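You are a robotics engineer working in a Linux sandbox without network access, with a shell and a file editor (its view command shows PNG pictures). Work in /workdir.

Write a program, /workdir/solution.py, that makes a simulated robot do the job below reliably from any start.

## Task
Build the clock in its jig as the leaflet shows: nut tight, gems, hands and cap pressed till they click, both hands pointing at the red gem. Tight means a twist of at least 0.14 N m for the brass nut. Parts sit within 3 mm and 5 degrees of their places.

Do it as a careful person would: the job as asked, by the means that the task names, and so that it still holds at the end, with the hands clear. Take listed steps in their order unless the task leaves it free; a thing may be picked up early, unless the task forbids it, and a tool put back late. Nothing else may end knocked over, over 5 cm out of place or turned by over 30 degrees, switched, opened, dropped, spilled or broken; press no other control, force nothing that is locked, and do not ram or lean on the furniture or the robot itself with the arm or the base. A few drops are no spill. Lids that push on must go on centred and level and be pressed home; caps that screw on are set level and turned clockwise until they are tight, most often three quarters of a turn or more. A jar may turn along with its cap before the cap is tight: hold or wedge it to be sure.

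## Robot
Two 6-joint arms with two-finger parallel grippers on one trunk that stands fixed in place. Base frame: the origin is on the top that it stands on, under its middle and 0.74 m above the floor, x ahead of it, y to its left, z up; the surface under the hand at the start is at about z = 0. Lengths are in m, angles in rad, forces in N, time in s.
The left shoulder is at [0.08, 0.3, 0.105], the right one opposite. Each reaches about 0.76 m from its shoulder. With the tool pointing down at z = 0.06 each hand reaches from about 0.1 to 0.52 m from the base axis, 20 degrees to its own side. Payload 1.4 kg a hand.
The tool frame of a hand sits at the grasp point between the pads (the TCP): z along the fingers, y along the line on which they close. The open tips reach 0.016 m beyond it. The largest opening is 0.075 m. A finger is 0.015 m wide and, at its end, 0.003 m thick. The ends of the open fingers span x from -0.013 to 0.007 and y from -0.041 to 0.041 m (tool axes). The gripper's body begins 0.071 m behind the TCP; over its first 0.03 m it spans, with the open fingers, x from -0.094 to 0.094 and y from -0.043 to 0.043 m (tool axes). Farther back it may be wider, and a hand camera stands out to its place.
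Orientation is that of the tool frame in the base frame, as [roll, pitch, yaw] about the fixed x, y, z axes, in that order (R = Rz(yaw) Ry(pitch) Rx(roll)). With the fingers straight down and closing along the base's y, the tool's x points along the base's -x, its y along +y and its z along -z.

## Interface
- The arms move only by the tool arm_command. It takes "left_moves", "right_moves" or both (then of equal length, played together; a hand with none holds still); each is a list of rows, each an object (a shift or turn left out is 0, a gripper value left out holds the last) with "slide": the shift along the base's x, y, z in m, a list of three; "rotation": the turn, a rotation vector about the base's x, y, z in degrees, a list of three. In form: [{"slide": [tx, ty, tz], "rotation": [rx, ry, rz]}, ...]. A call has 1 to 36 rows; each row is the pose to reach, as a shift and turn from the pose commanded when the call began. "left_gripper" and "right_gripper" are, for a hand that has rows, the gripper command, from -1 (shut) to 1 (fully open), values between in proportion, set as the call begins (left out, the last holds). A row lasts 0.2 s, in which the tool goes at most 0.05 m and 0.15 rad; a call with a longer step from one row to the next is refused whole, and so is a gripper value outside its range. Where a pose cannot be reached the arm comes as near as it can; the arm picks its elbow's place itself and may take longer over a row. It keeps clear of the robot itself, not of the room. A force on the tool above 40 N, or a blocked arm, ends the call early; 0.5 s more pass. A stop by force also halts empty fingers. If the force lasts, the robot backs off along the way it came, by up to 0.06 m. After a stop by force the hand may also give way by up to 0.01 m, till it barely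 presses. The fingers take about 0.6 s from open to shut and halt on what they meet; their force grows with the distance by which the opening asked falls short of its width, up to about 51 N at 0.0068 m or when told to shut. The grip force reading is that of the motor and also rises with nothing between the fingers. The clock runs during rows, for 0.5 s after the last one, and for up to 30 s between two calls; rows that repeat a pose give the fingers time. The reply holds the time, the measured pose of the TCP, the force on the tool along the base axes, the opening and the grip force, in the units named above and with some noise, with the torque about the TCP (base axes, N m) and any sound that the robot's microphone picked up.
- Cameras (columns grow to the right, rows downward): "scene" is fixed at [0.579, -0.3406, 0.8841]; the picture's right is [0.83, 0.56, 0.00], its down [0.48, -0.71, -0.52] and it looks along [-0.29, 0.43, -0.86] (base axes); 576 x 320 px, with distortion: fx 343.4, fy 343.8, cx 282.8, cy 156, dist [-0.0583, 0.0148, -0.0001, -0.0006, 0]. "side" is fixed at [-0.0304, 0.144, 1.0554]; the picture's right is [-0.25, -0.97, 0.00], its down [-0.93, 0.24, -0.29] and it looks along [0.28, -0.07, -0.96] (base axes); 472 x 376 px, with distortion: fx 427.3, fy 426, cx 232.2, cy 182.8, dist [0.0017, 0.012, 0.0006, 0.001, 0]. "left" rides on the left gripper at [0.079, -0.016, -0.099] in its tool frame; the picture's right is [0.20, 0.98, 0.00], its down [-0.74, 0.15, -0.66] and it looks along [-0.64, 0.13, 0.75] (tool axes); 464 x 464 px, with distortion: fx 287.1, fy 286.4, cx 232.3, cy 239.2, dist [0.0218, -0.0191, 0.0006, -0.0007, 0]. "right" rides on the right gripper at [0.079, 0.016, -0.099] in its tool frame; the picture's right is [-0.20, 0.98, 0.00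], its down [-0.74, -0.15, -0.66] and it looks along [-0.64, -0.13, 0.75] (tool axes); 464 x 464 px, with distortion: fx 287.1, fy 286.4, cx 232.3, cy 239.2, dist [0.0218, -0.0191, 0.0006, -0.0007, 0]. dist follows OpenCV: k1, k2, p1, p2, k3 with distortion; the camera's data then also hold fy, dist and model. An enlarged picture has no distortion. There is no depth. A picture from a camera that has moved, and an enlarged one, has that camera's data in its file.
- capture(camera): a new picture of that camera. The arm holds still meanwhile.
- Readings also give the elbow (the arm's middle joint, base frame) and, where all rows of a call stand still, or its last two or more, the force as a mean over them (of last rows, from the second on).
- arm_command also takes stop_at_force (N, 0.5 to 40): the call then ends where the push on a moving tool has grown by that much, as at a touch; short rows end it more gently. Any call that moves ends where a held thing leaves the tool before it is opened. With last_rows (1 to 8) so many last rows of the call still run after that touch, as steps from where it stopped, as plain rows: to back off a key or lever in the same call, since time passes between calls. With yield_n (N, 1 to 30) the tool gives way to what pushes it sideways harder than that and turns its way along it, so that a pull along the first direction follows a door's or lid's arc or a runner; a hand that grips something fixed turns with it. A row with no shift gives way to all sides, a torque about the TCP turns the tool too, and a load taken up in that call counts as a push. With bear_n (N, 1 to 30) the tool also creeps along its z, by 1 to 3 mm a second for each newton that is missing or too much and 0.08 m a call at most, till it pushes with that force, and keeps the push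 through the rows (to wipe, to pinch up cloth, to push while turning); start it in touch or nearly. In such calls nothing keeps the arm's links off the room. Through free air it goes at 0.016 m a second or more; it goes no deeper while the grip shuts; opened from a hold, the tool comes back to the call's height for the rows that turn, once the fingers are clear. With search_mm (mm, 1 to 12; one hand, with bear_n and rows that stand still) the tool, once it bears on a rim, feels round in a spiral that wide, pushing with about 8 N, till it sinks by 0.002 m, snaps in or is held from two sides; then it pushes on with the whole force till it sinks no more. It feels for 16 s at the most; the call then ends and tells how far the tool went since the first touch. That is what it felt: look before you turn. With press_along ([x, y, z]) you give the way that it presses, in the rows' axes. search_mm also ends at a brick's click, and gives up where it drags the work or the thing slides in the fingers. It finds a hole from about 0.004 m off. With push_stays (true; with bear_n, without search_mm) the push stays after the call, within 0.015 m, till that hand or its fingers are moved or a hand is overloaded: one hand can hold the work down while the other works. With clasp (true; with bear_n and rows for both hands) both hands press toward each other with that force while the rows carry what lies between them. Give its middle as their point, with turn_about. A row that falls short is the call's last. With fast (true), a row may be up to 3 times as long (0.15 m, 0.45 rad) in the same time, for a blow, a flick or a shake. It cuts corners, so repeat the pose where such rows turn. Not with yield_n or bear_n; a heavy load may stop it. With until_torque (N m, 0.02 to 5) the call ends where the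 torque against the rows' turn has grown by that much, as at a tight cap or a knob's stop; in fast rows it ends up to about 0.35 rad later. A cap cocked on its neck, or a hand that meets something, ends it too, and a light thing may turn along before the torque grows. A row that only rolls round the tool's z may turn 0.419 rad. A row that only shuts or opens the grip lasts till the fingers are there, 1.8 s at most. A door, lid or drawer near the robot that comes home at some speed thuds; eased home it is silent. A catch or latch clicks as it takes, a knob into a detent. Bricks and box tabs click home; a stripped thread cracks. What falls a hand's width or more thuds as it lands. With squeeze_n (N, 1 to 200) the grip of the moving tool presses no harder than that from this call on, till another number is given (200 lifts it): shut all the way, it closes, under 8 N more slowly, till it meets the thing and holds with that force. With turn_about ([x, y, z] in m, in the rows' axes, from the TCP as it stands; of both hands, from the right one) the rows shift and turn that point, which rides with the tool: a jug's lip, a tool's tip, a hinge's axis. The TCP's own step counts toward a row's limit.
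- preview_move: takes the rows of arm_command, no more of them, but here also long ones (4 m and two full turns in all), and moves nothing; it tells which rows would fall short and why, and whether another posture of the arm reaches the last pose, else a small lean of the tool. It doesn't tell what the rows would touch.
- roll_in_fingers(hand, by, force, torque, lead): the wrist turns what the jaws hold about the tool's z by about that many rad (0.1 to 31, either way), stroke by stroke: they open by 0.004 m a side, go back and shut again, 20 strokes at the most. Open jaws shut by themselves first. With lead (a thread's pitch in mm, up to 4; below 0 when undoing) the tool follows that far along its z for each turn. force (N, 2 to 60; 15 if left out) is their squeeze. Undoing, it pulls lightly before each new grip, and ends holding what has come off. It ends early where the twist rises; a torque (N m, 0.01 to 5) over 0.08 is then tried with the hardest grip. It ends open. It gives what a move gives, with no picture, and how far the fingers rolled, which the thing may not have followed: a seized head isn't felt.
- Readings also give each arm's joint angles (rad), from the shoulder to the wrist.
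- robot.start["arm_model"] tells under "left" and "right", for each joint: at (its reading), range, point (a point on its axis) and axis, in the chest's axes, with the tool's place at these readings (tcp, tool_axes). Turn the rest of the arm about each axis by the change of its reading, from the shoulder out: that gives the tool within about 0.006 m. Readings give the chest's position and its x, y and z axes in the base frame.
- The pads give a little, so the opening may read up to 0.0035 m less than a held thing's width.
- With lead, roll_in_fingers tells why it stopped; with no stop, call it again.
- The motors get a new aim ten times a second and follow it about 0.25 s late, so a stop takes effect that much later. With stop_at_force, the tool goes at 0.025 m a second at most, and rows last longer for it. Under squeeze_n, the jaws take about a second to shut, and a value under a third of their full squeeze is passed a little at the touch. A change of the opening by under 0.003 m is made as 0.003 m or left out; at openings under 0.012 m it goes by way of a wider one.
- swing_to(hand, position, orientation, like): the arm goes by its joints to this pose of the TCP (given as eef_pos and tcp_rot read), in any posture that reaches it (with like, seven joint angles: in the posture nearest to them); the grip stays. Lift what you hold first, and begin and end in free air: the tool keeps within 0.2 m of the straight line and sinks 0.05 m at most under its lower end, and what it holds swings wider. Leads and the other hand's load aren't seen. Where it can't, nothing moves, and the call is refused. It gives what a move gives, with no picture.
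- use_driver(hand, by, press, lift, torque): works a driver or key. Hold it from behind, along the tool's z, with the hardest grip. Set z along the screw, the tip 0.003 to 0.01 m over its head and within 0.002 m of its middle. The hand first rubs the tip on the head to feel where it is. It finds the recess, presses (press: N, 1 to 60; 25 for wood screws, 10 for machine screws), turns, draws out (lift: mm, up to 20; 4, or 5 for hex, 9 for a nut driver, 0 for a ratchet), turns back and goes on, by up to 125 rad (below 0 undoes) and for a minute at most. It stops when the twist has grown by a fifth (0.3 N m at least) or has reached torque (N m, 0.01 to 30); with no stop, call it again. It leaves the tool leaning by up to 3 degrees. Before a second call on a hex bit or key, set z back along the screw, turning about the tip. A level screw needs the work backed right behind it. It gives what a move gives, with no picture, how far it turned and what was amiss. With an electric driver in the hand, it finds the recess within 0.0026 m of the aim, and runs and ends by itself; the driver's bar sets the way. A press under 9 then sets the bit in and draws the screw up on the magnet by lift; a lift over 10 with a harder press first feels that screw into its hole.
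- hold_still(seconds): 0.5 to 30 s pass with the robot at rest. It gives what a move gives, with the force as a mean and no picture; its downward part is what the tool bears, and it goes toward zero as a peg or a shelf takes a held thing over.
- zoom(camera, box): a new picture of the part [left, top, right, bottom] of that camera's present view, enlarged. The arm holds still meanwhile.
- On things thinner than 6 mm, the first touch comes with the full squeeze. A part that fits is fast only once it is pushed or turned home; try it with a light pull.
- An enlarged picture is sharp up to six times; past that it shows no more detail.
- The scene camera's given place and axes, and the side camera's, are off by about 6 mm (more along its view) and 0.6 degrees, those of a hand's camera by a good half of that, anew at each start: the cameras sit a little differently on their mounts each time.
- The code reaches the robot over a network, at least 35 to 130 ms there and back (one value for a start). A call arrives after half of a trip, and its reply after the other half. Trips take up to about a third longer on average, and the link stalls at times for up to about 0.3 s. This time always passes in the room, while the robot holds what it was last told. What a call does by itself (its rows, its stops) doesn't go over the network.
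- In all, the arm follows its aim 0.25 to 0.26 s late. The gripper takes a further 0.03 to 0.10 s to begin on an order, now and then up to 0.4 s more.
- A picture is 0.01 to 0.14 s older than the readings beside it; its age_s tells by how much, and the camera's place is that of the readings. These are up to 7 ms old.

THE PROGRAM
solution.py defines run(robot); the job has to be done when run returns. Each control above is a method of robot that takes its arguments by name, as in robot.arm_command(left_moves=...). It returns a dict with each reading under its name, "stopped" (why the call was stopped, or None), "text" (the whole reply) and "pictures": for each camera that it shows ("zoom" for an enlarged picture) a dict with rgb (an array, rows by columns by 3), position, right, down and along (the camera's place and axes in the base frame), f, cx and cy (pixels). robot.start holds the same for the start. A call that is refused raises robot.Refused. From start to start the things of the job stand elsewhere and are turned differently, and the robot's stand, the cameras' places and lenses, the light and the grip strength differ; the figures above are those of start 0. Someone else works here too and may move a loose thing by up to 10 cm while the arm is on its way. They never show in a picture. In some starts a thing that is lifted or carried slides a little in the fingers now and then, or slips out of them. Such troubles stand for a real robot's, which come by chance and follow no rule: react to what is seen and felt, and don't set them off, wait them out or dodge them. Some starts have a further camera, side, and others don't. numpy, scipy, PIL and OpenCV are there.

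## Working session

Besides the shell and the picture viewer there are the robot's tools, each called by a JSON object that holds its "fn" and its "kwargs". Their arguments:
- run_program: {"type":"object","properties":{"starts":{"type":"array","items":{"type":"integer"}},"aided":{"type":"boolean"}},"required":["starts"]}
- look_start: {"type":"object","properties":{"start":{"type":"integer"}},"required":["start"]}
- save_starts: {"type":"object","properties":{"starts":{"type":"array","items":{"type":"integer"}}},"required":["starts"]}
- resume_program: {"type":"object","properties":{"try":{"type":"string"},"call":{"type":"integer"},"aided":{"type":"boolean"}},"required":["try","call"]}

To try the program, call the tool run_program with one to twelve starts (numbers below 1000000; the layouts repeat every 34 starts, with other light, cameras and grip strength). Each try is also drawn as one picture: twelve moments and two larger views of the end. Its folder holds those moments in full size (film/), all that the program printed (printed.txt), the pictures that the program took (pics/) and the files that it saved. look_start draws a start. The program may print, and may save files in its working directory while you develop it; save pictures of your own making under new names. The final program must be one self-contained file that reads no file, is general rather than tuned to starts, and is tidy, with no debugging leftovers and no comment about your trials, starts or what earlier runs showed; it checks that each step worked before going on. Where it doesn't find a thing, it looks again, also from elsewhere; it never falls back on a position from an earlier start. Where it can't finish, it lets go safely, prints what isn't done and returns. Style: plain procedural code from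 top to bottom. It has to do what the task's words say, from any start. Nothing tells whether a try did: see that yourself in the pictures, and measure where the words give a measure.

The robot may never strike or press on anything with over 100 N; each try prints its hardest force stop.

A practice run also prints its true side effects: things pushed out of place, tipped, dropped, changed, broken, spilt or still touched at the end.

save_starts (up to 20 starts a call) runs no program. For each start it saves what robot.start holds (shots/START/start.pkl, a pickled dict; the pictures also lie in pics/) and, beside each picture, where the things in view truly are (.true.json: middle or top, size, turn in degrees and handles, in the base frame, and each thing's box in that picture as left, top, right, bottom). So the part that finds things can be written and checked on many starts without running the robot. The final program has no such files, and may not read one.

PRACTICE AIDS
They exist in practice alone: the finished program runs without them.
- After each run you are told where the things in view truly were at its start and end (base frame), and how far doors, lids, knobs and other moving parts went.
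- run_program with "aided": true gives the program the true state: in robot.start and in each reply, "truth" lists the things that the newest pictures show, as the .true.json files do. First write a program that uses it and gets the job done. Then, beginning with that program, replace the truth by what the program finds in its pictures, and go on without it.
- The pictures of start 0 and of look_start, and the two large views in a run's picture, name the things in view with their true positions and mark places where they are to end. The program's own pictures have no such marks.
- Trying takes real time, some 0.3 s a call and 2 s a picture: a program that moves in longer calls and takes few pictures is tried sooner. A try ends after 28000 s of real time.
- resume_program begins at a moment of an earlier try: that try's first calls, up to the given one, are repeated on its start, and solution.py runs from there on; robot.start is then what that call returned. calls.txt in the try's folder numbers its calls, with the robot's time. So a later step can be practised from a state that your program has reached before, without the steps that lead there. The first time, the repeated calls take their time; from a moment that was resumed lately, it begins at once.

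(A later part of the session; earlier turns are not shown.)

```bash
cd /workdir && cat src/40_survey* src/45_small* src/50_search*
```

```text
# ---------------------------------------------------------------- finding the large things

# Colour by which it is first spotted, height of that colour, height of its foot, turns to try in degrees.
LARGE = {
    "dial": ("yellow", 0.034, PEDESTAL_TOP, range(0, 30, 6)),
    "base": ("oak", BASE_TOP, 0.0, range(-18, 19, 6)),
    "tray": ("pine", TRAY_TOP, 0.0, range(-90, 90, 9)),
    "board": ("pine", BOARD_TOP, 0.0, range(-45, 46, 6)),
}
ROUGH, LEVEL = [6 * DEG] * 3 + [0.03] * 3, [1 * DEG, 1 * DEG, 6 * DEG, 0.01, 0.01, 4 * MM]


def learn_colour_cast(views):
    """Takes the grey of the table as white."""
    pixels = np.concatenate([view.raw[:len(view.raw) // (3 if view.gripper else 1):3, ::3].reshape(-1, 3) for view in views])
    pixels = pixels[pixels.max(1) > np.percentile(pixels.max(1), 30)] + 1
    grey = np.median(pixels[np.ptp(pixels, axis=1) < 0.25 * pixels.max(1)], axis=0)
    for _ in range(2):
        grey = np.median(pixels[np.ptp(np.log(pixels / grey), axis=1) < 0.1], axis=0)
    table_colour[views[0].camera] = grey.astype(np.float32)


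def patches(view, colour, z, least, most, sureness=0.6):
    """The middles of the patches of this colour that show between least and most square mm if they lie at height z."""
    mask = (likeness(view.rgb, colour, (25, 25)) > sureness) * open_pixels(view)
    _, _, stats, middles = cv2.connectedComponentsWithStats(mask)
    keep = np.nonzero(stats[1:, 4] > 3)[0] + 1
    points = on_plane(view, middles[keep], z) if len(keep) else []
    return [p for p, count in zip(points, stats[keep, 4]) if least < count * (pixel_size(view, p) / MM) ** 2 < most
            and -0.03 < p[0] < 0.6 and np.linalg.norm(p - view.eye) < (0.65 if view.gripper else 1.5)]


def share_in_sight(view, shape, T):
    return np.mean(in_sight(view, outline_of(view, shape, T, 100)[0]))


def twelve_o_clock(view, T):
    """The dial's pose with x toward its white triangle, or None where that doesn't show."""
    turns = [T @ level((0, 0, 0), hour * np.pi / 6) for hour in range(12)]
    spots = np.array([placed(t, [[56 * MM, 0, 4 * MM]])[0] for t in turns])
    white = sample(view, project(view, spots)[None])[0].min(1) * in_sight(view, spots)
    best, second = np.argsort(-white)[:2]
    return turns[best] if white[best] > max(0.7, 1.7 * white[second]) else None


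def fit_large(view, kind, starts, slack, reach):
    found = max((fit([view], SHAPES[kind], T, slack, reach) for T in starts), key=lambda f: f.quality)
    return found if found.quality > (0.4 if kind == "dial" else 0.5) and share_in_sight(view, SHAPES[kind], found.T) > 0.55 else None


def refind(view, kind, T, slack, reach):
    """Looks for the thing within reach of T."""
    if (T[:3, 3] - view.eye) @ view.T[:3, 2] < 0.05 or share_in_sight(view, SHAPES[kind], T) < 0.45:
        return None
    if reach < 10 * MM:
        return fit_large(view, kind, [T], slack, reach)
    starts = [T @ level([0, 0, z * slack[5]], a * DEG) for z in (-0.7, 0, 0.7) for a in (-7, 0, 7)]
    ranked = match(view, SHAPES[kind], starts, grid([reach, reach, 0], reach / 6), reach / 6)
    return fit_large(view, kind, [T for _, T in ranked[:3]], slack, reach / 2.5)


def spot_large(view, kind, slack, taken):
    """Looks for the thing anywhere in the view where the map of heights is not taken."""
    colour, top, foot, turns = LARGE[kind]
    results = []
    for seed in patches(view, colour, top, 900, 50000):
        if height_at(taken, seed) == 0:
            starts = [level([*seed[:2], foot], a * DEG) for a in turns]
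            score, best = match(view, SHAPES[kind], starts, grid([0.07, 0.07, 0], 0.01), 0.01, 80)[0]
            results.append(score > 0.15 and height_at(taken, best[:3, 3]) == 0 and refind(view, kind, best, slack, 0.03))
    found = max(filter(None, results), key=lambda f: f.quality, default=None)
    if found and kind == "dial":
        T = twelve_o_clock(view, found.T)
        found = None if T is None else fit_large(view, kind, [T], slack, 2 * MM)
    return found


def flat_at(T, z):
    return level([*T[:2, 3], z], yaw_of(T))


def find_large(views, kind, slack):
    """Notes the thing where most of the views show it."""
    taken = height_map(things)
    sightings = [(view, found) for view in views if (found := spot_large(view, kind, slack, taken))]
    groups = [[(view, other) for view, other in sightings if np.linalg.norm((found.T - other.T)[:2, 3]) < 2 * slack[3]
               and abs(wrap(yaw_of(found.T) - yaw_of(other.T))) < 15 * DEG] for _, found in sightings]
    if groups:
        group = max(groups, key=lambda group: sum(found.quality ** 3 for _, found in group))
        thing = note(kind, flat_at(max(group, key=lambda entry: entry[1].quality)[1].T, LARGE[kind][2]))
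        for view, found in group:
            add_fix(view, thing, found)
        calibrate()


def take_bearings(views, reaches):
    """Calibrates the arms on the large things in these views."""
    for reach in reaches:
        fixes.clear()
        for view in map(refreshed, views):
            for thing in things:
                slack = [2 * DEG] * 3 + [0.01] * 3 if reach < 10 * MM else [4 * DEG] * 3 + [0.02] * 3
                found = thing.kind in LARGE and refind(view, thing.kind, thing.T, slack, reach)
                if found:
                    add_fix(view, thing, found)
        calibrate()
    for view in views:
        refreshed(view)


# ---------------------------------------------------------------- finding the small parts

GEMS = ("red gem", "blue gem", "green gem", "pink gem", "gem")  # the last is one whose colour does not show
POINTED = ("movement", "hour hand", "minute hand")
# The tilts in degrees at which the parts may rest.
SMALL = {**dict.fromkeys(POINTED + ("rubber washer", "steel washer", "nut"), [0]), **dict.fromkeys(GEMS[:4], [0, 31, 90, 118, 134, 180]),
         "gem": [90, 118, 134, 180], "cap": [0, 90, 125, 180]}
# The colours by which parts are first spotted, with the least and most square mm of it and the kinds that it may be.
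SEEDS = {"label": (150, 1000, ["movement"]), "rubber": (200, 700, ["rubber washer"]), "steel": (100, 500, ["steel washer"]),
         "black": (150, 900, ["hour hand"]), "pale": (150, 900, ["minute hand"]), "purple": (12, 200, ["cap"]),
         **{kind.split()[0]: (12, 300, [kind]) for kind in GEMS[:4]}, "brass": (50, 700, ["nut", "cap", "gem"])}

false_sightings = []


def waist(kind):
    """The middle of the band by which the part is gripped, in its own frame."""
    return UP * {"movement": 25, "rubber washer": 2, "steel washer": 1}.get(kind, 4) * MM


def centre(thing):
    return placed(thing.T, waist(thing.kind))


def floor_map():
    return height_map([thing for thing in things if thing.kind not in SMALL])


def waist_height(kind, rotation, floor):
    """How high the waist of the part is when it rests on the floor."""
    in_hole = kind in GEMS and rotation[2, 2] > 0.97 and floor > BOARD_TOP + MM
    return floor + rotation[2] @ waist(kind) - (0 if in_hole else np.min(corners_of(kind) @ rotation[2]))


def by_waist(kind, rotation, point):
    return pose(rotation, point - rotation @ waist(kind))


def ways_to_rest(view, kind, point, floors, like=None):
    """The poses in which the part may lie on the line of sight to the point; for a clock hand, turned about like that pose."""
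    under = height_at(floors, point + grid([5 * MM, 5 * MM, 0], 5 * MM))
    floor = float(np.median(under) if kind in GEMS + ("cap", "movement") else under.max())
    turns = [turn(UP * yaw * DEG) @ turn([0, tilt * DEG, 0]) for tilt in SMALL[kind]
             for yaw in range(0, 360, 8 if kind in POINTED else 20 if tilt % 180 else 360)]
    if like is not None and "hand" in kind:
        turns = [R for R in turns if abs(wrap(yaw_of(R) - yaw_of(like))) < 20 * DEG]
    return [by_waist(kind, R, on_plane(view, project(view, point), waist_height(kind, R, floor))[0]) for R in turns]


def overlay(view, kind, starts, reach):
    """Slides a drawing of each start over the picture. For each: the share of it that its colours fill, and the pose there."""
    middle, span = placed(starts[0], waist(kind)), np.linalg.norm(corners_of(kind) - waist(kind), axis=1).max()
    size = pixel_size(view, middle)
    grain = max(min(span / 26, 1 * MM), reach / 60)
    zoom = size / grain
    half, slide = int(1.3 * span / size * zoom) + 4, int(reach / size * zoom) + 1
    offsets = np.arange(-half - slide, half + slide + 1) / zoom
    pixels = (project(view, middle) + np.stack(np.meshgrid(offsets, offsets), -1)).astype(np.float32)
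    rgb = cv2.remap(cv2.GaussianBlur(view.rgb, (0, 0), 0.4 / min(zoom, 1)), pixels, None, cv2.INTER_LINEAR, borderMode=cv2.BORDER_REPLICATE)
    counts = cv2.remap(open_pixels(view), pixels, None, cv2.INTER_NEAREST)
    colours = sorted({piece.colour for piece in SHAPES[kind]} - {None})
    if counts.any():
        rgb[counts == 0] = np.median(rgb[counts > 0], axis=0)
    likes = [likeness(rgb, colour, 2 * [int(0.022 / grain)]) for colour in colours]
    glare = np.clip(rgb.min(-1) - 2, -1, 0)
    votes = [np.clip(4 * (like - min(np.median(like * counts), 0.5)) - 1, glare, 1) * counts for like in likes]
    results = []
    for T in starts:
        drawing, anchor = np.zeros((2 * half + 1, 2 * half + 1), np.uint8), placed(T, waist(kind))
        from_above = (view.eye - anchor) @ T[:3, 2] > 0
        for piece in SHAPES[kind] if from_above else [piece for piece in SHAPES[kind][::-1] if piece.planes is not None]:
            corners = ((project(view, placed(T, piece.points)) - project(view, anchor)) * zoom * 0.97 + half) * 16
            cv2.fillConvexPoly(drawing, cv2.convexHull(corners.astype(np.int32)), (colours + [None]).index(piece.colour) + 1, cv2.LINE_8, 4)
        total = 0
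        for i, vote in enumerate(votes):
            region = (drawing == i + 1).astype(np.float32)
            ring = cv2.dilate(region, np.ones((5, 5), np.uint8)) - region
            total = total + cv2.matchTemplate(vote, region, cv2.TM_CCORR) - cv2.matchTemplate(np.maximum(vote, 0), ring, cv2.TM_CCORR)
        best = np.array(np.unravel_index(total.argmax(), total.shape)[::-1])
        results.append((total.max(), np.sum((drawing > 0) & (drawing <= len(colours))), shifted(T, view.T[:3, :2] @ (best - slide) * size / zoom)))
    area = np.mean([area for _, area, _ in results])
    return sorted(((total / area, T) for total, _, T in results), key=lambda entry: -entry[0])


def trace(view, kind, starts, reach):
    """Slides the outline of a clock hand over the picture's sharp edges, turning it a little. Gives what overlay gives."""
    turned = [T @ level((0, 0, 0), a * DEG) for T in starts for a in (-2.7, 0, 2.7)]
    return match(view, SHAPES[kind], turned, grid([reach, reach, 0], 0.8 * MM), 0.8 * MM, 100, contrast)


def grounded(view, found, floors):
    """The found pose, slid along the line of sight onto the likeliest floor."""
    point, R = centre(found), found.T[:3, :3]
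    doubt = 2 * MM + 10 * pixel_size(view, point)
    options = []
    for floor in np.unique(height_at(floors, point + grid([0.024, 0.024, 0], 3 * MM))):
        moved = on_plane(view, project(view, point), waist_height(found.kind, R, floor))[0]
        over = np.any(height_at(floors, moved + grid([3 * MM, 3 * MM, 0], 3 * MM)) == floor)
        options.append((((moved[2] - point[2]) / doubt) ** 2 + 12 * (not over) - min(floor, 0.05) / (6 * MM), moved))
    return by_waist(found.kind, R, min(options, key=lambda option: option[0])[1])


def fit_small(view, kind, T, slack, reach, axes=np.eye(3), expected=None, size_doubt=0.01):
    """Fits the part about its waist. The score tells how well its colours fill its outline."""
    offset = pose(None, waist(kind))
    shape = [Record(colour=piece.colour, points=piece.points - waist(kind),
                    planes=None if piece.planes is None else piece.planes @ offset) for piece in SHAPES[kind]]
    found = fit([view], shape, T @ offset, slack, reach, axes, 200, None if expected is None else expected @ offset, size_doubt)
    found.T, found.kind = found.T @ inverse(offset), kind
    found.score = overlay(view, kind, [found.T], 0)[0][0]
    return found


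def gem_colour(view, T):
    """The kind of the gem at T by the colour of as much of its dome as shows."""
    dome = np.concatenate([circle(r * MM, z * MM) for r, z in ((7.1, 9.6), (6.2, 11.4), (4.6, 13), (2, 13.4))])
    points = placed(T, dome[~blocked(placed(inverse(T), view.eye), dome, SHAPES["gem"], -0.05 * MM)])
    points = points[in_sight(view, points)]
    if len(points) < 4:
        return "gem"
    rgb = sample(view, project(view, points)[None])
    shares = [likeness(rgb, colour).mean() for colour in ("red", "blue", "green", "pink")]
    return GEMS[int(np.argmax(shares + [0.25]))]


def locate(view, kind, starts, reach, floors):
    """The best fit of a resting part that lies within reach of one of these poses, or None. sunk: how far under its floor it seems."""
    sharp = pixel_size(view, starts[0][:3, 3]) < 0.35 * MM
    ranked = trace(view, kind, starts, reach) if sharp and "hand" in kind else overlay(view, kind, starts, reach)
    if ranked[0][0] < 0.12:
        return None
    tilt = 4 * DEG if sharp and kind not in POINTED else 0.5 * DEG
    slack = [tilt, tilt, 10 * DEG] + [4 * MM if sharp else 1 * MM] * 3
    found = max((fit_small(view, kind, T, slack, (2.2 if kind in POINTED else 1.5) * MM, size_doubt=0.005) for _, T in ranked[:3 if sharp else 1]),
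                key=lambda found: found.quality + found.score)
    resting = grounded(view, found, floors)
    slack = [0.3 * tilt, 0.3 * tilt, 10 * DEG, 8 * MM, 8 * MM, (2.5 if sharp else 1) * MM]
    found = fit_small(view, kind, found.T if sharp else resting, slack, 1.2 * MM, expected=resting, size_doubt=0.01 if sharp else 0.025)
    found.sunk = (resting - found.T)[2] @ [*waist(kind), 1]
    if kind in GEMS:
        found.kind = gem_colour(view, found.T)
    least = 0.25 if kind in GEMS[:4] + ("cap",) else 0.55 if "hand" in kind and not sharp else 0.45
    return found if found.quality > least and found.score > 0.15 and share_in_sight(view, SHAPES[kind], found.T) > (0.5 if sharp else 0.7) else None


def noted_near(view, point, radius):
    """Whether a part is already noted close to the line of sight to the point."""
    ray = unit(point - view.eye)
    return any(np.linalg.norm(np.cross(placed(thing.T, piece.points.mean(0)) - view.eye, ray)) < radius
               for thing in things if thing.kind in SMALL for piece in SHAPES[thing.kind])


def find_small(views, fallen=()):
    """Notes the parts that the views show, going by the clearest sightings first. Only the fallen kinds are sought on the clock."""
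    def wanted(kinds):
        return [kind for kind in kinds if kind in GEMS or not all_of(kind)]

    floors = floor_map()
    seeds = [(colour == "brass", pixel_size(view, seed) / unit(view.eye - seed)[2], view, kinds, seed) for view in views
             for colour, (least, most, kinds) in SEEDS.items() if wanted(kinds)
             for seed in patches(view, colour, 0.016, least, most) if pixel_size(view, seed) < 1.15 * MM]
    for _, _, view, kinds, seed in sorted(seeds, key=lambda entry: entry[:2]):
        highest = 0.05 if set(kinds) & set(fallen) else 0.02
        if height_at(floors, seed) > highest or noted_near(view, seed, 11 * MM):
            continue
        fits = [locate(view, kind, ways_to_rest(view, kind, seed, floors), 0.036 if kind in POINTED else 0.007, floors) for kind in wanted(kinds)]
        found = max(filter(None, fits), key=lambda found: found.quality + found.score, default=None)
        if not found or found.T[2, 3] > highest + 0.015 or noted_near(view, centre(found), 9 * MM):
            continue
        mistaken = sum(np.linalg.norm(centre(found) - place) < 0.012 for place in false_sightings) > 1
        if not mistaken and (found.quality > 0.38 or found.T[2, 3] < 0.035):
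            note(found.kind, shifted(found.T, found.sunk * UP))


# ---------------------------------------------------------------- looking round

surveyed = []
fallen = set()


def look_from_above(hand, point, aside=0.0):
    """A view of the point, or None where the arm doesn't get to one."""
    T = viewpoint(hand, point, room_around(things), aside=aside)
    if T is None:
        return None
    park(partner(hand))
    try:
        travel(hand, T)
    except Trouble as trouble:
        print(f"looking round: {trouble}")
        log("TROUBLE", "looking", trouble)
        rise(hand, 0.03)
        return None
    return take(hand)


def search(kinds, near, seen=(), within=1.0, spacing=0.31):
    """Looks over the table, nearest to a point first, till one more thing of these kinds is noted."""
    spots = [0.28, the("base").T[1, 3], 0] + grid([0.24, 0.44, 0], 0.04)
    spots[:, 2] = height_at(floor_map(), spots)
    spots = spots[(spots[:, 2] < 0.05) & (np.linalg.norm((spots - near)[:, :2], axis=1) < within)]
    views, known = list(seen), len(loose(*kinds))
    while len(loose(*kinds)) == known:
        for view in views:
            sight = spots - view.eye
            spots = spots[~(in_sight(view, spots, 8 * MM) & (np.linalg.norm(sight, axis=1) < spacing) & (unit(sight) @ view.T[:3, 2] > 0.8))]
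        if not len(spots):
            return False
        spots = spots[np.argsort(np.linalg.norm((spots - near)[:, :2], axis=1))]
        spot, spots = spots[0], spots[1:]
        hand = min(HANDS, key=lambda hand: abs(np.linalg.norm(spot - ARM_BASE[hand]) - 0.25))
        views = list(filter(None, [look_from_above(hand, spot)]))
        for kind in set(kinds) & set(LARGE):
            find_large(views, kind, LEVEL)
        find_small(views, set(kinds) & fallen)
        log("search", kinds, spot / MM, len(views), [(thing.kind, where(thing.T)) for thing in loose(*kinds)])
    return True


def survey():
    """Calibrates both arms and their cameras, and notes where everything lies."""
    for hand in HANDS:
        mount_given[hand] = inverse(read_pose[hand]) @ camera_pose(robot.start["pictures"][hand])
        first = view_of(hand, robot.start["pictures"][hand])
        lenses[hand] = Record(K=first.K, dist=first.dist, size=np.array(first.rgb.shape[1::-1]))
        follow(hand, [shifted(tool(hand), [-0.03, 0, 0.15 - tool(hand)[2, 3]])], gap=FULL_GAP)
    views = []
    for hand, bearings in (("right", (-10, 30, 70)), ("left", (-70, -30, 10, 50))):
        for bearing in np.array(bearings) * DEG:
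            travel(hand, pose(hand_turn(bearing, 3 * DEG), placed(level(ARM_BASE[hand], bearing), [0.21, 0, 0.175])))
            views.append(take(hand))
        own = views[-len(bearings):]
        learn_colour_cast(own)
        find_fingers([refreshed(view) for view in own])
        if hand == "right":
            park(hand)
    for kind in ("base", "tray", "dial"):
        find_large([refreshed(view) for view in views], kind, ROUGH)
    base = the("base").T[:3, 3]
    dial = the("dial").T[:3, 3] if all_of("dial") else base + [0.04, 0.27, 0.03]
    tray = the("tray").T[:3, 3] + TRAY_TOP * UP if all_of("tray") else base + [-0.04, -0.23, 0]
    board = base + [0.12, -0.24, BOARD_TOP]
    for hand, point, aside in (("left", dial, 50), ("left", dial, -40), ("left", base + BASE_TOP * UP, 50), ("left", base + BASE_TOP * UP, -50),
                               ("left", tray, 0), ("left", board, 0), ("right", base + BASE_TOP * UP, 0), ("right", tray, -50),
                               ("right", tray, 50), ("right", board, 0), ("right", board + [-0.09, -0.13, 0], 0)):
        views += filter(None, [look_from_above(hand, point, aside * DEG)])
    take_bearings(views, (0.03, 6 * MM))
    for kind, near in (("dial", dial), ("tray", tray), ("board", board)):
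        if not all_of(kind):
            find_large(views[7:], kind, LEVEL)
    take_bearings(views, (3 * MM,))
    for kind, near in (("dial", dial), ("tray", tray), ("board", board)):
        if not all_of(kind):
            search([kind], near)
    the("base").fixed = True
    find_small(views)
    log("survey", [(thing.kind, where(thing.T)) for thing in things])
    surveyed.extend(views)
```

```bash
cd /workdir && cat src/60_plan* src/70_handle*
```

```text
# ---------------------------------------------------------------- choosing grasps

# Width between the pads, and how high over the part's underside the finger tips end, in mm; the squeeze in N.
GRIPS = {"movement": (8, 19, 200), "rubber washer": (24, -2.5, 7), "steel washer": (22, -2.5, 20), "nut": (22, 1, 200),
         "hour hand": (14, 2.4, 200), "minute hand": (14, 2.4, 200), "cap": (13, 2.2, 200), **dict.fromkeys(GEMS, (16, 2.3, 200))}
HOVER = 0.022
BLADE_IN_SIGHT = {"left": 5, "right": -5}  # degrees from straight ahead at which the camera sees a blade between the fingers


def width_of(kind):
    return GRIPS[kind][0] * MM


def open_gap(kind, spare=9):
    return width_of(kind) + (spare + 5 * (kind == "movement")) * MM


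def grasp(kind, azimuth, lean, higher):
    """A pose of the tool in the part's frame."""
    R = hand_turn(azimuth, lean)
    across, depth = 0.0, 3.5 * MM
    if abs(lean) < 38 * DEG:
        across = np.clip(8 * np.sin(lean), -3, 3) * MM
        depth = (waist(kind)[2] - GRIPS[kind][1] * MM - (6.25 * MM - abs(across)) * abs(np.sin(lean))) / np.cos(lean)
    return pose(R, waist(kind) - R @ [0.25 * MM + across, 0, 0.016 - depth + higher])


def strain(hand, T, rise, margin):
    """How awkward it is to hold T and to rise from it; infinite where the joints have less than margin left."""
    (q, low), (_, high) = joints_for(hand, T), joints_for(hand, shifted(T, rise * UP))
    room = min(low, high)
    reach = np.linalg.norm((T[:3, 3] - ARM_BASE[hand])[:2])
    return np.inf if room < margin else 2 * max(0.3 - room, 0) + 0.06 * abs(q[5]) + 0.15 * abs(q[4]) + 7 * max(reach - 0.44, 0)


def ways_to_pick(thing, room):
    """Yields the grasps that can be reached, the easiest first."""
    kind, T = thing.kind, thing.T
    if kind not in POINTED:
        T = pose(turn(UP * np.arctan2(T[1, 2], T[0, 2])) @ turn([0, tilt_of(T), 0]), T[:3, 3])
    ways = []
    for azimuth in (-15, -5, 5, 15, 165, 180, 195) if "hand" in kind else range(0, 360, 15):
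        for lean in range(-180, 180, 5):
            R = T[:3, :3] @ hand_turn(azimuth * DEG, lean * DEG)
            if R[2, 2] < -np.cos(41 * DEG) and abs(R[2, 1]) < 0.2:
                G = T @ grasp(kind, azimuth * DEG, lean * DEG, 0)
                for hand in HANDS:
                    cost = strain(hand, G, HOVER, 0.06) + abs(lean) * DEG + 0.3 * np.arccos(-R[2, 2]) + 3 * abs(R[2, 1])
                    if "hand" in kind:
                        cost += abs(lean) * DEG + 1.5 * abs(np.sin((azimuth + BLADE_IN_SIGHT[hand]) * DEG))
                    if np.linalg.norm((tool(hand) - G)[:3, 3]) < 0.05:
                        cost += 0.4 * np.linalg.norm(difference(tool(hand), G)[:3]) - 0.4
                    cost += 0.5 * sum(pick.hand == hand and np.linalg.norm(difference(pick.T, G) * [1, 1, 1, 20, 20, 20]) < 0.5 for pick in thing.tried)
                    ways += [(cost + 0.4 * higher + 0.04 * (15 - spare), hand, azimuth, lean, higher, spare)
                             for higher in (0, 1, 2) for spare in (15, 9, 6) if cost < np.inf]
    for cost, hand, azimuth, lean, higher, spare in sorted(ways):
        G = T @ grasp(kind, azimuth * DEG, lean * DEG, higher * MM)
        if fits(room, G, open_gap(kind, spare)):
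            yield Record(cost=cost, hand=hand, T=G, gap=open_gap(kind, spare), inside=inverse(G) @ T, lean=lean * DEG,
                         key=(hand, lean, azimuth * (kind in POINTED)))


def way_to_set(hand, kind, inside, step, room, margin):
    """The easiest pose of the tool that puts the held part in one of the step's free seats, or None."""
    ways = []
    for seat in step.seats:
        for spin in [0] if kind in POINTED else range(0, 360, 10):
            spun = seat @ level((0, 0, 0), spin * DEG)
            T = step.host.T @ spun @ inverse(inside)
            ways.append(Record(cost=strain(hand, T, step.entry + 0.012, margin), seat=seat, spun=spun, T=T))
    for way in sorted(ways, key=lambda way: way.cost):
        if way.cost < np.inf and fits(room, shifted(way.T, (step.drop + 4 * MM) * UP), open_gap(kind)):
            return way
    return None


def free_spots(thing):
    """Free places on the table that both arms reach, the best first."""
    spots = [0.29, 0.0, 0] + grid([0.15, 0.3, 0], 0.01)
    spots = spots[height_at(height_map(all_but(thing), 0.04), spots) == 0]
    left, right = (np.linalg.norm(spots - ARM_BASE[hand], axis=1) for hand in HANDS)
    spots, chosen = spots[np.argsort(np.maximum(left, right - 0.04) + np.maximum(0.18 - spots[:, 0], 0))], []
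    for spot in spots:
        if len(chosen) < 6 and all(np.linalg.norm(spot - rest) > 0.04 for rest in chosen):
            chosen.append(spot)
    return chosen[thing.laid % 3:] or chosen


def way_to_lay(hand, kind, inside, spots, room, margin):
    """A pose of the tool that lays the held part on the table, as upright as can be and handy for the left arm."""
    ways = []
    for rank, spot in enumerate(spots):
        for heading in bearing_of(hand, spot) + np.arange(-105, 106, 15) * DEG:
            for lean in np.arange(-30, 31, 5) * DEG:
                R = hand_turn(heading, lean) @ inside[:3, :3]
                cost = 2 * tilt_of(R) + 0.3 * abs(lean) + 0.04 * rank
                if kind in POINTED:
                    cost += 8 * tilt_of(R) + 0.6 * abs(wrap(yaw_of(R) - bearing_of("left", spot)))
                ways.append((cost, spot, R))
    best = None
    for cost, spot, R in sorted(ways, key=lambda way: way[0]):
        if best and cost > best.cost:
            break
        T = by_waist(kind, R, spot + UP * waist_height(kind, R, 0.0)) @ inverse(inside)
        cost += strain(hand, T, HOVER, margin)
        clear = height_at(room.wide, placed(T @ inside, corners_of(kind))).max() == 0
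        if cost < (best.cost if best else np.inf) and clear and fits(room, shifted(T, (3 if "washer" in kind else 1) * MM * UP), open_gap(kind)):
            best = Record(cost=cost, T=T)
    return best


def plan(thing, step):
    """A grasp that takes the part straight to a seat, else one that lays it handier on the table, else None."""
    room = room_around(all_but(thing))
    picks, best, endings = [], None, {}
    for pick in ways_to_pick(thing, room):
        if best and pick.cost > best.total:
            break
        picks.append(pick)
        if abs(pick.lean) < 33 * DEG and thing.kind != "gem":
            if pick.key not in endings:
                endings[pick.key] = way_to_set(pick.hand, thing.kind, pick.inside, step, room, 0.08)
            pick.total, pick.direct = pick.cost + (endings[pick.key].cost if endings[pick.key] else np.inf), True
            if pick.total < (best.total if best else np.inf):
                best = pick
    if best and best.total < 1.6:
        return best
    spots, tried = free_spots(thing), set()
    for pick in picks:
        if pick.key not in tried and len(tried) < 6:
            tried.add(pick.key)
            laying = way_to_lay(pick.hand, thing.kind, pick.inside, spots, room, 0.06)
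            if laying and 1.0 + 0.5 * (pick.cost + laying.cost) < (best.total if best else np.inf):
                best = Record(**{**vars(pick), "total": 1.0 + 0.5 * (pick.cost + laying.cost), "direct": False})
    return best


# ---------------------------------------------------------------- picking up and laying down

STILL = [np.zeros(6)]
holding = {hand: None for hand in HANDS}


def gap_of(hand):
    return reading[hand + "_finger_gap"]


def set_gap(hand, gap, squeeze=200):
    return command(hand, STILL * 3, gap=gap, squeeze_n=squeeze)


def span_of(kind):
    """The middle of the part in its own frame, and how far it reaches from there."""
    corners = corners_of(kind)
    middle = (corners.min(0) + corners.max(0)) / 2
    return middle, np.linalg.norm(corners - middle, axis=1).max()


def inspect(hand, thing):
    """Takes a close look at a resting part. Returns whether it is there."""
    (middle, span), floors = span_of(thing.kind), floor_map()
    for reach in (0.013, 0.026):
        view = close_up(hand, placed(thing.T, middle), span + reach + 0.003)
        for kind in dict.fromkeys([thing.kind, *GEMS] if thing.kind in GEMS else [thing.kind]):
            found = locate(view, kind, ways_to_rest(view, kind, centre(thing), floors, thing.T), reach, floors)
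            if found and found.kind == "gem":
                found.kind = thing.kind
            if found and found.kind not in (kind, thing.kind):
                found = locate(view, found.kind, ways_to_rest(view, found.kind, centre(found), floors), 0.004, floors)
            twins = [twin for twin in all_but(thing) if found and twin.kind in GEMS and np.linalg.norm(centre(twin) - centre(found)) < 0.011]
            if found and found.quality > 0.4 and not any(twin.fixed for twin in twins):
                log("inspect", hand, found.kind, found.T, "q", found.quality, "s", found.score, "moved", (centre(found) - centre(thing)) / MM, "sunk", found.sunk / MM)
                trim[hand] += found.sunk
                thing.T, thing.kind = shifted(found.T, found.sunk * UP), found.kind
                for twin in twins:
                    forget(twin)
                return True
        log("inspect failed", thing.kind, found and (found.quality, found.score))
    return False


def look_for(thing, within):
    """Looks round the place where a part has gone from."""
    forget(thing)
    search([thing.kind, "gem"] if thing.kind in GEMS else [thing.kind], centre(thing), within=within)


def look_for_fallen(thing):
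    fallen.update([thing.kind, "gem"] if thing.kind in GEMS else [thing.kind])
    look_for(thing, 0.15)


def reach_for(hand, T):
    miss = difference(T, tool(hand))
    if np.linalg.norm(miss[3:]) > 0.015 or np.linalg.norm(miss[:3]) > 12 * DEG:
        park(partner(hand))
        travel(hand, T, holding[hand])
    settle(hand, T, 4 * MM, 4 * MM)


def shut_on(hand, kind):
    """Shuts gently, so that a part that is met badly doesn't shoot off, and then with the part's squeeze. Returns whether it is gripped."""
    hardest = GRIPS[kind][2]
    for squeeze in sorted({7, hardest}):
        set_gap(hand, 0.0, squeeze)
        log("gap", kind, squeeze, gap_of(hand) / MM)
        if not (-3.8 if squeeze == hardest else -2.4) * MM < gap_of(hand) - width_of(kind) < 1.5 * MM:
            return False
    return True


def pick_up(thing, pick, step):
    """Grips and lifts the part. Returns how it is held, or None where it isn't as it was thought to be."""
    kind = thing.kind
    for _ in range(4):
        hand = pick.hand
        log("plan", kind, thing.T, hand, pick.T, "lean", pick.lean / DEG, "direct", pick.direct, pick.total, "gap", pick.gap / MM)
        if opening[hand] != pick.gap:
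            set_gap(hand, pick.gap)
        reach_for(hand, shifted(pick.T, HOVER * UP))
        if not inspect(hand, thing):
            false_sightings.append(centre(thing))
            look_for(thing, 0.12)
            return None
        pick = plan(thing, step)
        if thing.kind != kind or pick is None:
            return None
        miss = difference(shifted(pick.T, HOVER * UP), tool(hand))
        if pick.hand == hand and np.linalg.norm(miss[3:]) < 9 * MM and np.linalg.norm(miss[:3]) < 12 * DEG:
            break
    else:
        return None
    if opening[hand] != pick.gap:
        set_gap(hand, pick.gap)
    settle(hand, shifted(pick.T, 0.012 * UP), 2 * MM, 5 * MM)
    arrived = settle(hand, pick.T, 1.6 * MM, 0.9 * MM)
    inside = inverse(tool(hand)) @ thing.T
    log("arrived", arrived, dm(difference(pick.T, tool(hand))))
    if not (arrived and shut_on(hand, kind)):
        set_gap(hand, pick.gap)
        rise(hand, HOVER)
        return None
    squared = turn_onto(inside[:3, 2], inside[:3, 2] * [1, 0, 1]) @ inside[:3, :3]
    holding[hand] = Record(hand=hand, thing=thing, direct=pick.direct, inside=by_waist(kind, squared, placed(inside, waist(kind)) * [1, 0, 1]))
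    rise(hand, HOVER)
    shown = gem_colour(check_grip(holding[hand]), thing.T) if kind in GEMS else kind
    if shown not in (kind, "gem"):
        log("COLOUR", kind, shown)
        thing.kind, holding[hand].direct = shown, False
    return holding[hand]


def still_held(held):
    return gap_of(held.hand) > width_of(held.thing.kind) - 4.5 * MM


def check_grip(held):
    """Looks how the part sits in the fingers now, and returns that view."""
    hand, kind = held.hand, held.thing.kind
    if not still_held(held):
        raise Trouble(f"the {kind} slipped out of the fingers")
    middle, span = span_of(kind)
    view = close_up(hand, placed(tool(hand) @ held.inside, middle), span + 0.008)
    expected = view.tool @ by_waist(kind, held.inside[:3, :3], placed(held.inside, waist(kind)) * [1, 0, 1])
    slack = [1 * DEG, 3 * DEG, 5 * DEG if kind in POINTED else 1 * DEG, 1.5 * MM, 0.15 * MM, 2 * MM]
    found = fit_small(view, kind, expected, slack, 1.2 * MM, view.tool[:3, :3])
    if found.quality < 0.5 or np.linalg.norm(centre(found) - placed(expected, waist(kind))) > 1.5 * MM:
        starts = [by_waist(kind, turn(view.tool[:3, 1] * tip * DEG) @ expected[:3, :3], placed(expected, waist(kind)) + view.tool[:3, :3] @ [x * MM, 0, z * MM])
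                  for tip, x, z in ((0, -2.5, 0), (0, 2.5, 0), (0, 0, 2.5), (0, 0, -2.5), (-10, 0, 0), (10, 0, 0), (-22, 0, 0), (22, 0, 0))]
        starts += [T for _, T in overlay(view, kind, [expected] + starts[4:], 6 * MM)[:2]]
        others = [fit_small(view, kind, T, slack, 1.5 * MM, view.tool[:3, :3], expected) for T in starts]
        found = max([found] + others, key=lambda found: found.quality + 0.2 * found.score - 12 * np.linalg.norm(centre(found) - placed(expected, waist(kind))))
    log("in hand", kind, "q", found.quality, "s", found.score, dm(difference(inverse(view.tool) @ found.T, held.inside)), placed(inverse(view.tool) @ found.T, waist(kind)) / MM)
    if found.quality > 0.35:
        held.inside = inverse(view.tool) @ found.T
    held.thing.T = view.tool @ held.inside
    return view


def let_go(held, height=HOVER):
    held.thing.T = tool(held.hand) @ held.inside
    holding[held.hand] = None
    set_gap(held.hand, open_gap(held.thing.kind))
    rise(held.hand, height)


def lay_down(held):
    """Lays the part on the table."""
    hand, thing = held.hand, held.thing
    room = room_around(all_but(thing))
    way = way_to_lay(hand, thing.kind, held.inside, free_spots(thing), room, 0.02)
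    if way is None:
        raise Trouble(f"there is no room to lay the {thing.kind} down")
    log("lay", way.T, way.T @ held.inside)
    thing.laid += 1
    reach_for(hand, shifted(way.T, HOVER * UP))
    check_grip(held)
    lowest = min(clearance(room.fine, placed(way.T, points)) for points in (placed(held.inside, corners_of(thing.kind)), gripper_points(width_of(thing.kind))[0]))
    settle(hand, shifted(way.T, (1 * MM - lowest) * UP), 4 * MM, 1 * MM)
    let_go(held)
    if not inspect(hand, thing):
        look_for(thing, 0.12)


def find_another(kinds):
    """Searches the table. Where that shows nothing, the part may have been taken for something else, so it starts afresh."""
    near = the("base").T[:3, 3] + [-0.12, -0.05, 0]
    if search(kinds, near, surveyed if "movement" in kinds else ()):
        return
    false_sightings.clear()
    fallen.update(kinds)
    things[:] = [thing for thing in things if thing.fixed or thing.kind not in SMALL]
    if not search(kinds, near, spacing=0.26):
        raise Trouble(f"no {kinds[0]} was found")


def fetch(kind, step):
    """Finds a part of this kind and takes it so that it can go straight to a seat, laying it over if need be."""
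    kinds = [kind, "gem"] if kind in GEMS else [kind]
    for _ in range(8):
        if not loose(*kinds):
            find_another(kinds)
        plans = [(pick, thing) for thing in loose(*kinds) if (pick := plan(thing, step))]
        if not plans:
            raise Trouble(f"the {kind} lies where it cannot be gripped")
        pick, thing = min(plans, key=lambda entry: entry[0].total + 5 * (entry[1].kind != kind))
        try:
            held = pick_up(thing, pick, step)
        finally:
            thing.tried.append(pick)
        if held and held.direct:
            return held
        if held:
            lay_down(held)
    raise Trouble(f"the {kind} could not be gripped")


def recover(keep):
    """After a mishap: lifts the hands, lays down what they hold unless it is to be kept, and looks for what fell."""
    for hand in HANDS:
        held = holding[hand]
        if held and not still_held(held):
            holding[hand], held.thing.T = None, tool(hand) @ held.inside
            set_gap(hand, open_gap(held.thing.kind))
        if tool(hand)[2, 3] < 0.11:
            rise(hand, 0.03)
        if held and not holding[hand]:
            look_for_fallen(held.thing)
        elif held and not keep:
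            lay_down(held)
```

```bash
cd /workdir && cat src/72_install* src/90_job*
```

```text
# ---------------------------------------------------------------- setting parts in

PUSH, SEARCH, TRIES, OVER_PIN = 28, 6, 5, 0.083
# Ever wider ways over a seat on which a part is rubbed to find its hole, in mm ahead and to the left.
STROKES = ([], [(3.5, 0), (-3.5, 0)], [(3.5, 2), (-3.5, 2), (-3.5, -2), (3.5, -2)])
# The gap between the finger tips for pressing on a part, and the height of its top, in mm.
TOPS = {"rubber washer": (13, 4), "steel washer": (13, 2), "hour hand": (6, 8), "minute hand": (6, 8), "cap": (0, 12), **dict.fromkeys(GEMS, (0, 13.2))}

flaws = []


def move_jig(change):
    for thing in things:
        if thing.fixed:
            thing.T = change @ thing.T


def check_host(hand, host, least=0.2):
    """Takes the place of the base or the dial anew, as this hand's camera sees it from where it is."""
    view, shape = take(hand), SHAPES[host.kind]
    slack = [0.7 * DEG, 0.7 * DEG, 2 * DEG, 4 * MM, 4 * MM, 2.5 * MM]
    found = fit([view], shape, host.T, slack, 4 * MM)
    if found.quality < 0.5 or np.linalg.norm((found.T - host.T)[:3, 3]) > 3 * MM:
        starts = match(view, shape, [shifted(host.T, z * MM * UP) for z in (-4, 0, 4)], grid([0.014, 0.014, 0], 2 * MM), 2 * MM)
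        found = max([found] + [fit([view], shape, T, slack, 2.5 * MM, expected=host.T) for _, T in starts[:2]], key=lambda found: found.quality)
    log("host", host.kind, "q", found.quality, dm(difference(found.T, host.T)))
    if found.quality < least:
        raise Trouble(f"the {hand} camera does not show the {host.kind}")
    if host.fixed:
        move_jig(found.T @ inverse(host.T))
    host.T = found.T


def seat_of(step, height=0.0):
    return step.host.T @ step.spun @ pose(None, UP * height)


def offset_from_seat(held, step):
    return placed(inverse(seat_of(step)), (tool(held.hand) @ held.inside)[:3, 3])


def line_up(held, step):
    """Brings the part right over its seat, looking at both before each move."""
    for _ in range(4):
        check_host(held.hand, step.host)
        check_grip(held)
        if held.thing.kind not in POINTED:
            step.spun = step.spun @ level((0, 0, 0), yaw_of(inverse(seat_of(step)) @ held.thing.T))
        off, askew = offset_from_seat(held, step), np.linalg.norm(difference(held.thing.T, seat_of(step))[:3])
        log("off", off / MM, askew / DEG)
        lined_up = np.hypot(*off[:2]) < 3.5 * MM and askew < 3 * DEG
        settle(held.hand, seat_of(step, step.entry + (3 if lined_up else 8) * MM) @ inverse(held.inside), (0.9 if lined_up else 1.8) * MM, 2 * MM)
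        log("settled", offset_from_seat(held, step) / MM)
        if lined_up:
            return
    raise Trouble(f"the {held.thing.kind} could not be lined up")


def press(hand, force, search=None, rows=10):
    """Bears down, with a search after feeling round for a way in."""
    options = {"search_mm": search} if search else {}
    command(hand, STILL * (4 if search else rows), bear_n=force, press_along=[0, 0, -1], **options)


def sink_to(held, step, height, force):
    """Lets the part down till it bears, feeling for the way if it does so too high."""
    for search in (None, None, SEARCH, None):
        press(held.hand, force, search)
        log("sunk to", offset_from_seat(held, step) / MM, reading[held.hand + "_contact_force"])
        if not still_held(held):
            break
        if offset_from_seat(held, step)[2] < height + 3.5 * MM:
            return
    raise Trouble(f"the {held.thing.kind} does not go down to its seat")


def clicked():
    return any("snap" in sound or "click" in sound for sound in sounds)


def lower_movement(held, step):
    sink_to(held, step, 0.0, 6)


def lower_washer(held, step):
    """Threads the washer on the shaft as far as the top of the thread, from where it slides down by itself."""
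    follow(held.hand, [seat_of(step, step.drop) @ inverse(held.inside)], 0.005)
    check_grip(held)
    log("washer at", offset_from_seat(held, step) / MM)
    if np.hypot(*offset_from_seat(held, step)[:2]) > 4.5 * MM:
        raise Trouble(f"the {held.thing.kind} does not go over the shaft")


def lower_nut(held, step):
    follow(held.hand, [seat_of(step, 0.014) @ inverse(held.inside)], 0.004)
    sink_to(held, step, step.drop, 3)


def rub(held, step, stroke):
    """Slides the part along the stroke and to the middle of its seat, under a light push."""
    ahead = unit(-tool(held.hand)[:3, 0] * [1, 1, 0])
    off = (tool(held.hand) @ held.inside - seat_of(step))[:3, 3] * [1, 1, 0]
    if np.linalg.norm(off) > 7 * MM or not still_held(held):
        raise Trouble(f"the {held.thing.kind} has skidded off its seat")
    way = [np.eye(4)]
    for x, y in stroke + [(0, 0)] * 3:
        way += between(way[-1], pose(None, (x * ahead + y * np.cross(UP, ahead)) * MM - off), 1.2 * MM, 1)
    command(held.hand, [difference(T, way[0]) for T in way[1:]], bear_n=5, press_along=[0, 0, -1])
    log("rubbed to", offset_from_seat(held, step) / MM, reading[held.hand + "_contact_force"])


def press_in(held, step):
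    """Presses the part till it clicks, rubbing it over its seat while it doesn't. One that is in without a click is left there."""
    hand, entered = held.hand, max(step.entry - 3.5 * MM, 7.5 * MM)
    press(hand, 5)
    log("touched at", offset_from_seat(held, step) / MM, reading[hand + "_contact_force"])
    for stroke in STROKES:
        if stroke or np.hypot(*offset_from_seat(held, step)[:2]) > 0.9 * MM:
            rub(held, step, stroke)
        if not clicked() and offset_from_seat(held, step)[2] < entered:
            press(hand, PUSH)
            log("pressed to", offset_from_seat(held, step) / MM, reading[hand + "_contact_force"])
            press(hand, 1, rows=5)
            log("relaxed to", offset_from_seat(held, step) / MM, reading[hand + "_contact_force"])
        if clicked():
            return
    check_host(hand, step.host)
    check_grip(held)
    log("no click at", offset_from_seat(held, step) / MM)
    on_pin = step.entry > 0.01 and offset_from_seat(held, step)[2] < entered
    if np.linalg.norm(offset_from_seat(held, step) / ([3 * MM, 3 * MM, 1] if on_pin else [1.7 * MM, 1.7 * MM, 5 * MM])) > 1:
        rise(hand, 5 * MM)
        if not clicked():
            raise Trouble(f"the {held.thing.kind} does not find its way in")
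        press(hand, 1)


def press_on_top(held, step, force):
    """Pushes the part down with the finger tips, which straddle the shaft where that stands out."""
    hand, (gap, top) = held.hand, TOPS[held.thing.kind]
    R = tool(hand)[:3, :3]
    lowest = [np.clip(-60 * R[2, 0], -5, 5) * MM, 0, 0.016]
    set_gap(hand, gap * MM)
    for height, allowed in ((0.018, 2 * MM), (0.008, 0.8 * MM)):
        settle(hand, pose(R, seat_of(step, top * MM + height)[:3, 3] - R @ lowest), allowed, 2 * MM)
    press(hand, force)
    log("pressed on top", placed(inverse(seat_of(step)), placed(tool(hand), lowest)) / MM, reading[hand + "_contact_force"])
    press(hand, 1, rows=5)
    rise(hand, 0.03)
    set_gap(hand, open_gap(held.thing.kind))


def lie_on_seat(held, step):
    """Looks how the part lies, in the frame of its seat. None where it isn't about on the seat."""
    hand, kind = held.hand, held.thing.kind
    check_host(hand, step.host)
    view = close_up(hand, seat_of(step)[:3, 3], span_of(kind)[1] + 0.02)
    starts = [seat_of(step, height) for height in (0, 4 * MM)]
    if "hand" in kind:
        turned = [seat_of(step, height * MM) @ level((0, 0, 0), yaw * DEG) for height in (0, 4, 8) for yaw in range(0, 360, 8)]
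        starts += [T for _, T in trace(view, kind, turned, 1.6 * MM)[:4]]
    found = max((fit_small(view, kind, T, [5 * DEG] * 3 + [2 * MM, 2 * MM, 3 * MM], 2 * MM) for T in starts), key=lambda found: found.quality)
    lies = inverse(seat_of(step)) @ found.T
    log("lies", kind, lies, found.quality, found.score)
    return lies if found.quality > 0.45 and np.hypot(*lies[:2, 3]) < 4 * MM else None


def lies_home(held, step):
    lies = lie_on_seat(held, step)
    return lies is not None and abs(lies[2, 3]) < 5.5 * MM and tilt_of(lies) < 6 * DEG


def washer_is_down(held, step):
    if lies_home(held, step):
        return True
    press_on_top(held, step, 3)
    return lies_home(held, step)


def nut_is_on(held, step):
    """Feels for the nut on the thread."""
    hand = held.hand
    settle(hand, seat_of(step, step.drop) @ inverse(held.inside), 2 * MM, 2 * MM)
    set_gap(hand, 0.0, 10)
    there = still_held(held)
    set_gap(hand, open_gap("nut"))
    rise(hand, 0.035)
    return there


def has_clicked(held, step):
    for _ in range(2):
        if not clicked() and lies_home(held, step):
            press_on_top(held, step, PUSH)
    log("placed", lies_home(held, step))
    return clicked()


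def turn_on_shaft(held, step, lies):
    """Pinches the hub of a clock hand above its blade and turns it toward its place."""
    hand, R = held.hand, held.inside[:3, :3].T
    grip = pose(R, [0, 0, max(lies[2, 3], 0) + 4.2 * MM] - R @ [0, 0, 0.016])
    first, last = (seat_of(step) @ level((0, 0, 0), np.clip(share * yaw_of(lies), -0.5, 0.5)) @ grip for share in (0.5, -0.5))
    set_gap(hand, open_gap(held.thing.kind))
    settle(hand, shifted(first, 0.012 * UP), 1.5 * MM, 3 * MM)
    settle(hand, first, 1 * MM, 0.9 * MM)
    set_gap(hand, 0.0, 15)
    follow(hand, [last])
    set_gap(hand, open_gap(held.thing.kind))
    rise(hand, 0.03)


def points_at_twelve(held, step):
    """Turns a clock hand that has not clicked yet to the red gem and presses it. After the click it no longer turns."""
    for tries in range(5):
        set_gap(held.hand, 0.05)
        lies = lie_on_seat(held, step)
        if clicked() and lies is not None and abs(yaw_of(lies)) > 5 * DEG:
            flaws.append(f"aiming the {held.thing.kind} at the red gem")
        if clicked() or lies is None:
            break
        if abs(yaw_of(lies)) > (2.5 + 0.5 * tries) * DEG:
            turn_on_shaft(held, step, lies)
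        else:
            press_on_top(held, step, PUSH)
    return clicked()


def set_in(held, step):
    """Takes the part to its seat, lets go and checks it. One that slips out over the seat may have dropped into it."""
    hand, thing = held.hand, held.thing
    way = way_to_set(hand, thing.kind, held.inside, step, room_around(all_but(thing)), 0.01)
    if way is None:
        raise Trouble(f"the {thing.kind} cannot reach its seat as it is held")
    step.spun = way.spun
    sounds.clear()
    reach_for(hand, shifted(way.T, (step.entry + 0.010) * UP))
    try:
        line_up(held, step)
        step.lower(held, step)
    except Trouble as trouble:
        log("TROUBLE in set_in", trouble, still_held(held))
        if still_held(held) and not clicked():
            raise
    let_go(held, max(OVER_PIN - placed(tool(hand), 0.016 * UP)[2], 0.0))
    thing.T = step.host.T @ way.seat
    if not step.is_home(held, step):
        look_for_fallen(thing)
        raise Trouble(f"the {thing.kind} is not home")
    thing.T, thing.fixed = step.host.T @ way.seat, True


def install(kind, step):
    """Sets a part of this kind in a free seat of the step, and tries again where that fails."""
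    for attempt in range(TRIES):
        try:
            if attempt:
                recover(keep=attempt % 2 == 1)
            return set_in(holding["left"] or holding["right"] or fetch(kind, step), step)
        except Trouble as trouble:
            print(f"{kind}: {trouble}")
            log("TROUBLE", kind, trouble)
    raise Trouble(f"the {kind} could not be set in")


# ---------------------------------------------------------------- the job

GEM_HOURS = {"red gem": (12,), "blue gem": (3, 6, 9), "green gem": (1, 4, 7, 10), "pink gem": (2, 5, 8, 11)}
JOB = ["movement", "rubber washer", "dial", "steel washer", "nut",
       *[kind for kind, hours in GEM_HOURS.items() for _ in hours], "hour hand", "minute hand", "cap"]
# On what a part goes, how it is lowered and checked, and in mm: how high its seat is on that, how far over the seat it enters, and is let go.
SEATS = {
    "movement": ("base", lower_movement, lies_home, 20, 20, 0),
    "rubber washer": ("base", lower_washer, washer_is_down, 36, 39, 21),
    "steel washer": ("dial", lower_washer, washer_is_down, 4, 31, 13),
    "nut": ("dial", lower_nut, nut_is_on, 6, 29, 6),
    **dict.fromkeys(GEM_HOURS, ("dial", press_in, has_clicked, 4, 4, 0)),
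    "hour hand": ("dial", press_in, points_at_twelve, 14, 20.5, 0),
    "minute hand": ("dial", press_in, points_at_twelve, 22, 12.5, 0),
    "cap": ("dial", press_in, has_clicked, 30, 4.5, 0),
}


def step_for(kind):
    host, lower, is_home, height, entry, drop = SEATS[kind]
    places = [turn(-UP * hour * np.pi / 6) @ [GEM_RING, 0, 0] for hour in GEM_HOURS[kind]] if kind in GEM_HOURS else [np.zeros(3)]
    seats = [level(place + height * MM * UP) for place in places]
    taken = [thing.T[:3, 3] for thing in all_of(kind) if thing.fixed]
    seats = [seat for seat in seats if all(np.linalg.norm((the(host).T @ seat)[:3, 3] - place) > 0.01 for place in taken)]
    return Record(host=the(host), seats=seats, entry=entry * MM, drop=drop * MM, lower=lower, is_home=is_home)


def do(item):
    if item == "dial":
        fit_dial()
    else:
        install(item, step_for(item))
    if item == "nut":
        checkpoint("nut on")
        tighten_nut()


def clear_hands():
    """Lays down what is still held and takes both hands away from the clock."""
    for hand in sorted(HANDS, key=lambda hand: (holding[hand] is None, hand == "left")):
        try:
            if tool(hand)[2, 3] < 0.1:
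                rise(hand, 0.04)
            if holding[hand] and still_held(holding[hand]):
                lay_down(holding[hand])
            park(hand)
        except Trouble as trouble:
            print(f"{hand} hand: {trouble}")


def run(given):
    global robot
    robot = given
    take_readings(robot.start)
    left_to_do = list(JOB)
    try:
        survey()
        checkpoint("survey")
        while left_to_do:
            do(left_to_do[0])
            checkpoint(left_to_do[0])
            left_to_do.pop(0)
    except Trouble as trouble:
        print(f"Stopped, because {trouble}.")
        log("STOPPED", trouble)
    clear_hands()
    print("Not done: " + ", ".join(flaws + left_to_do) if flaws + left_to_do else "The clock is built.")
```

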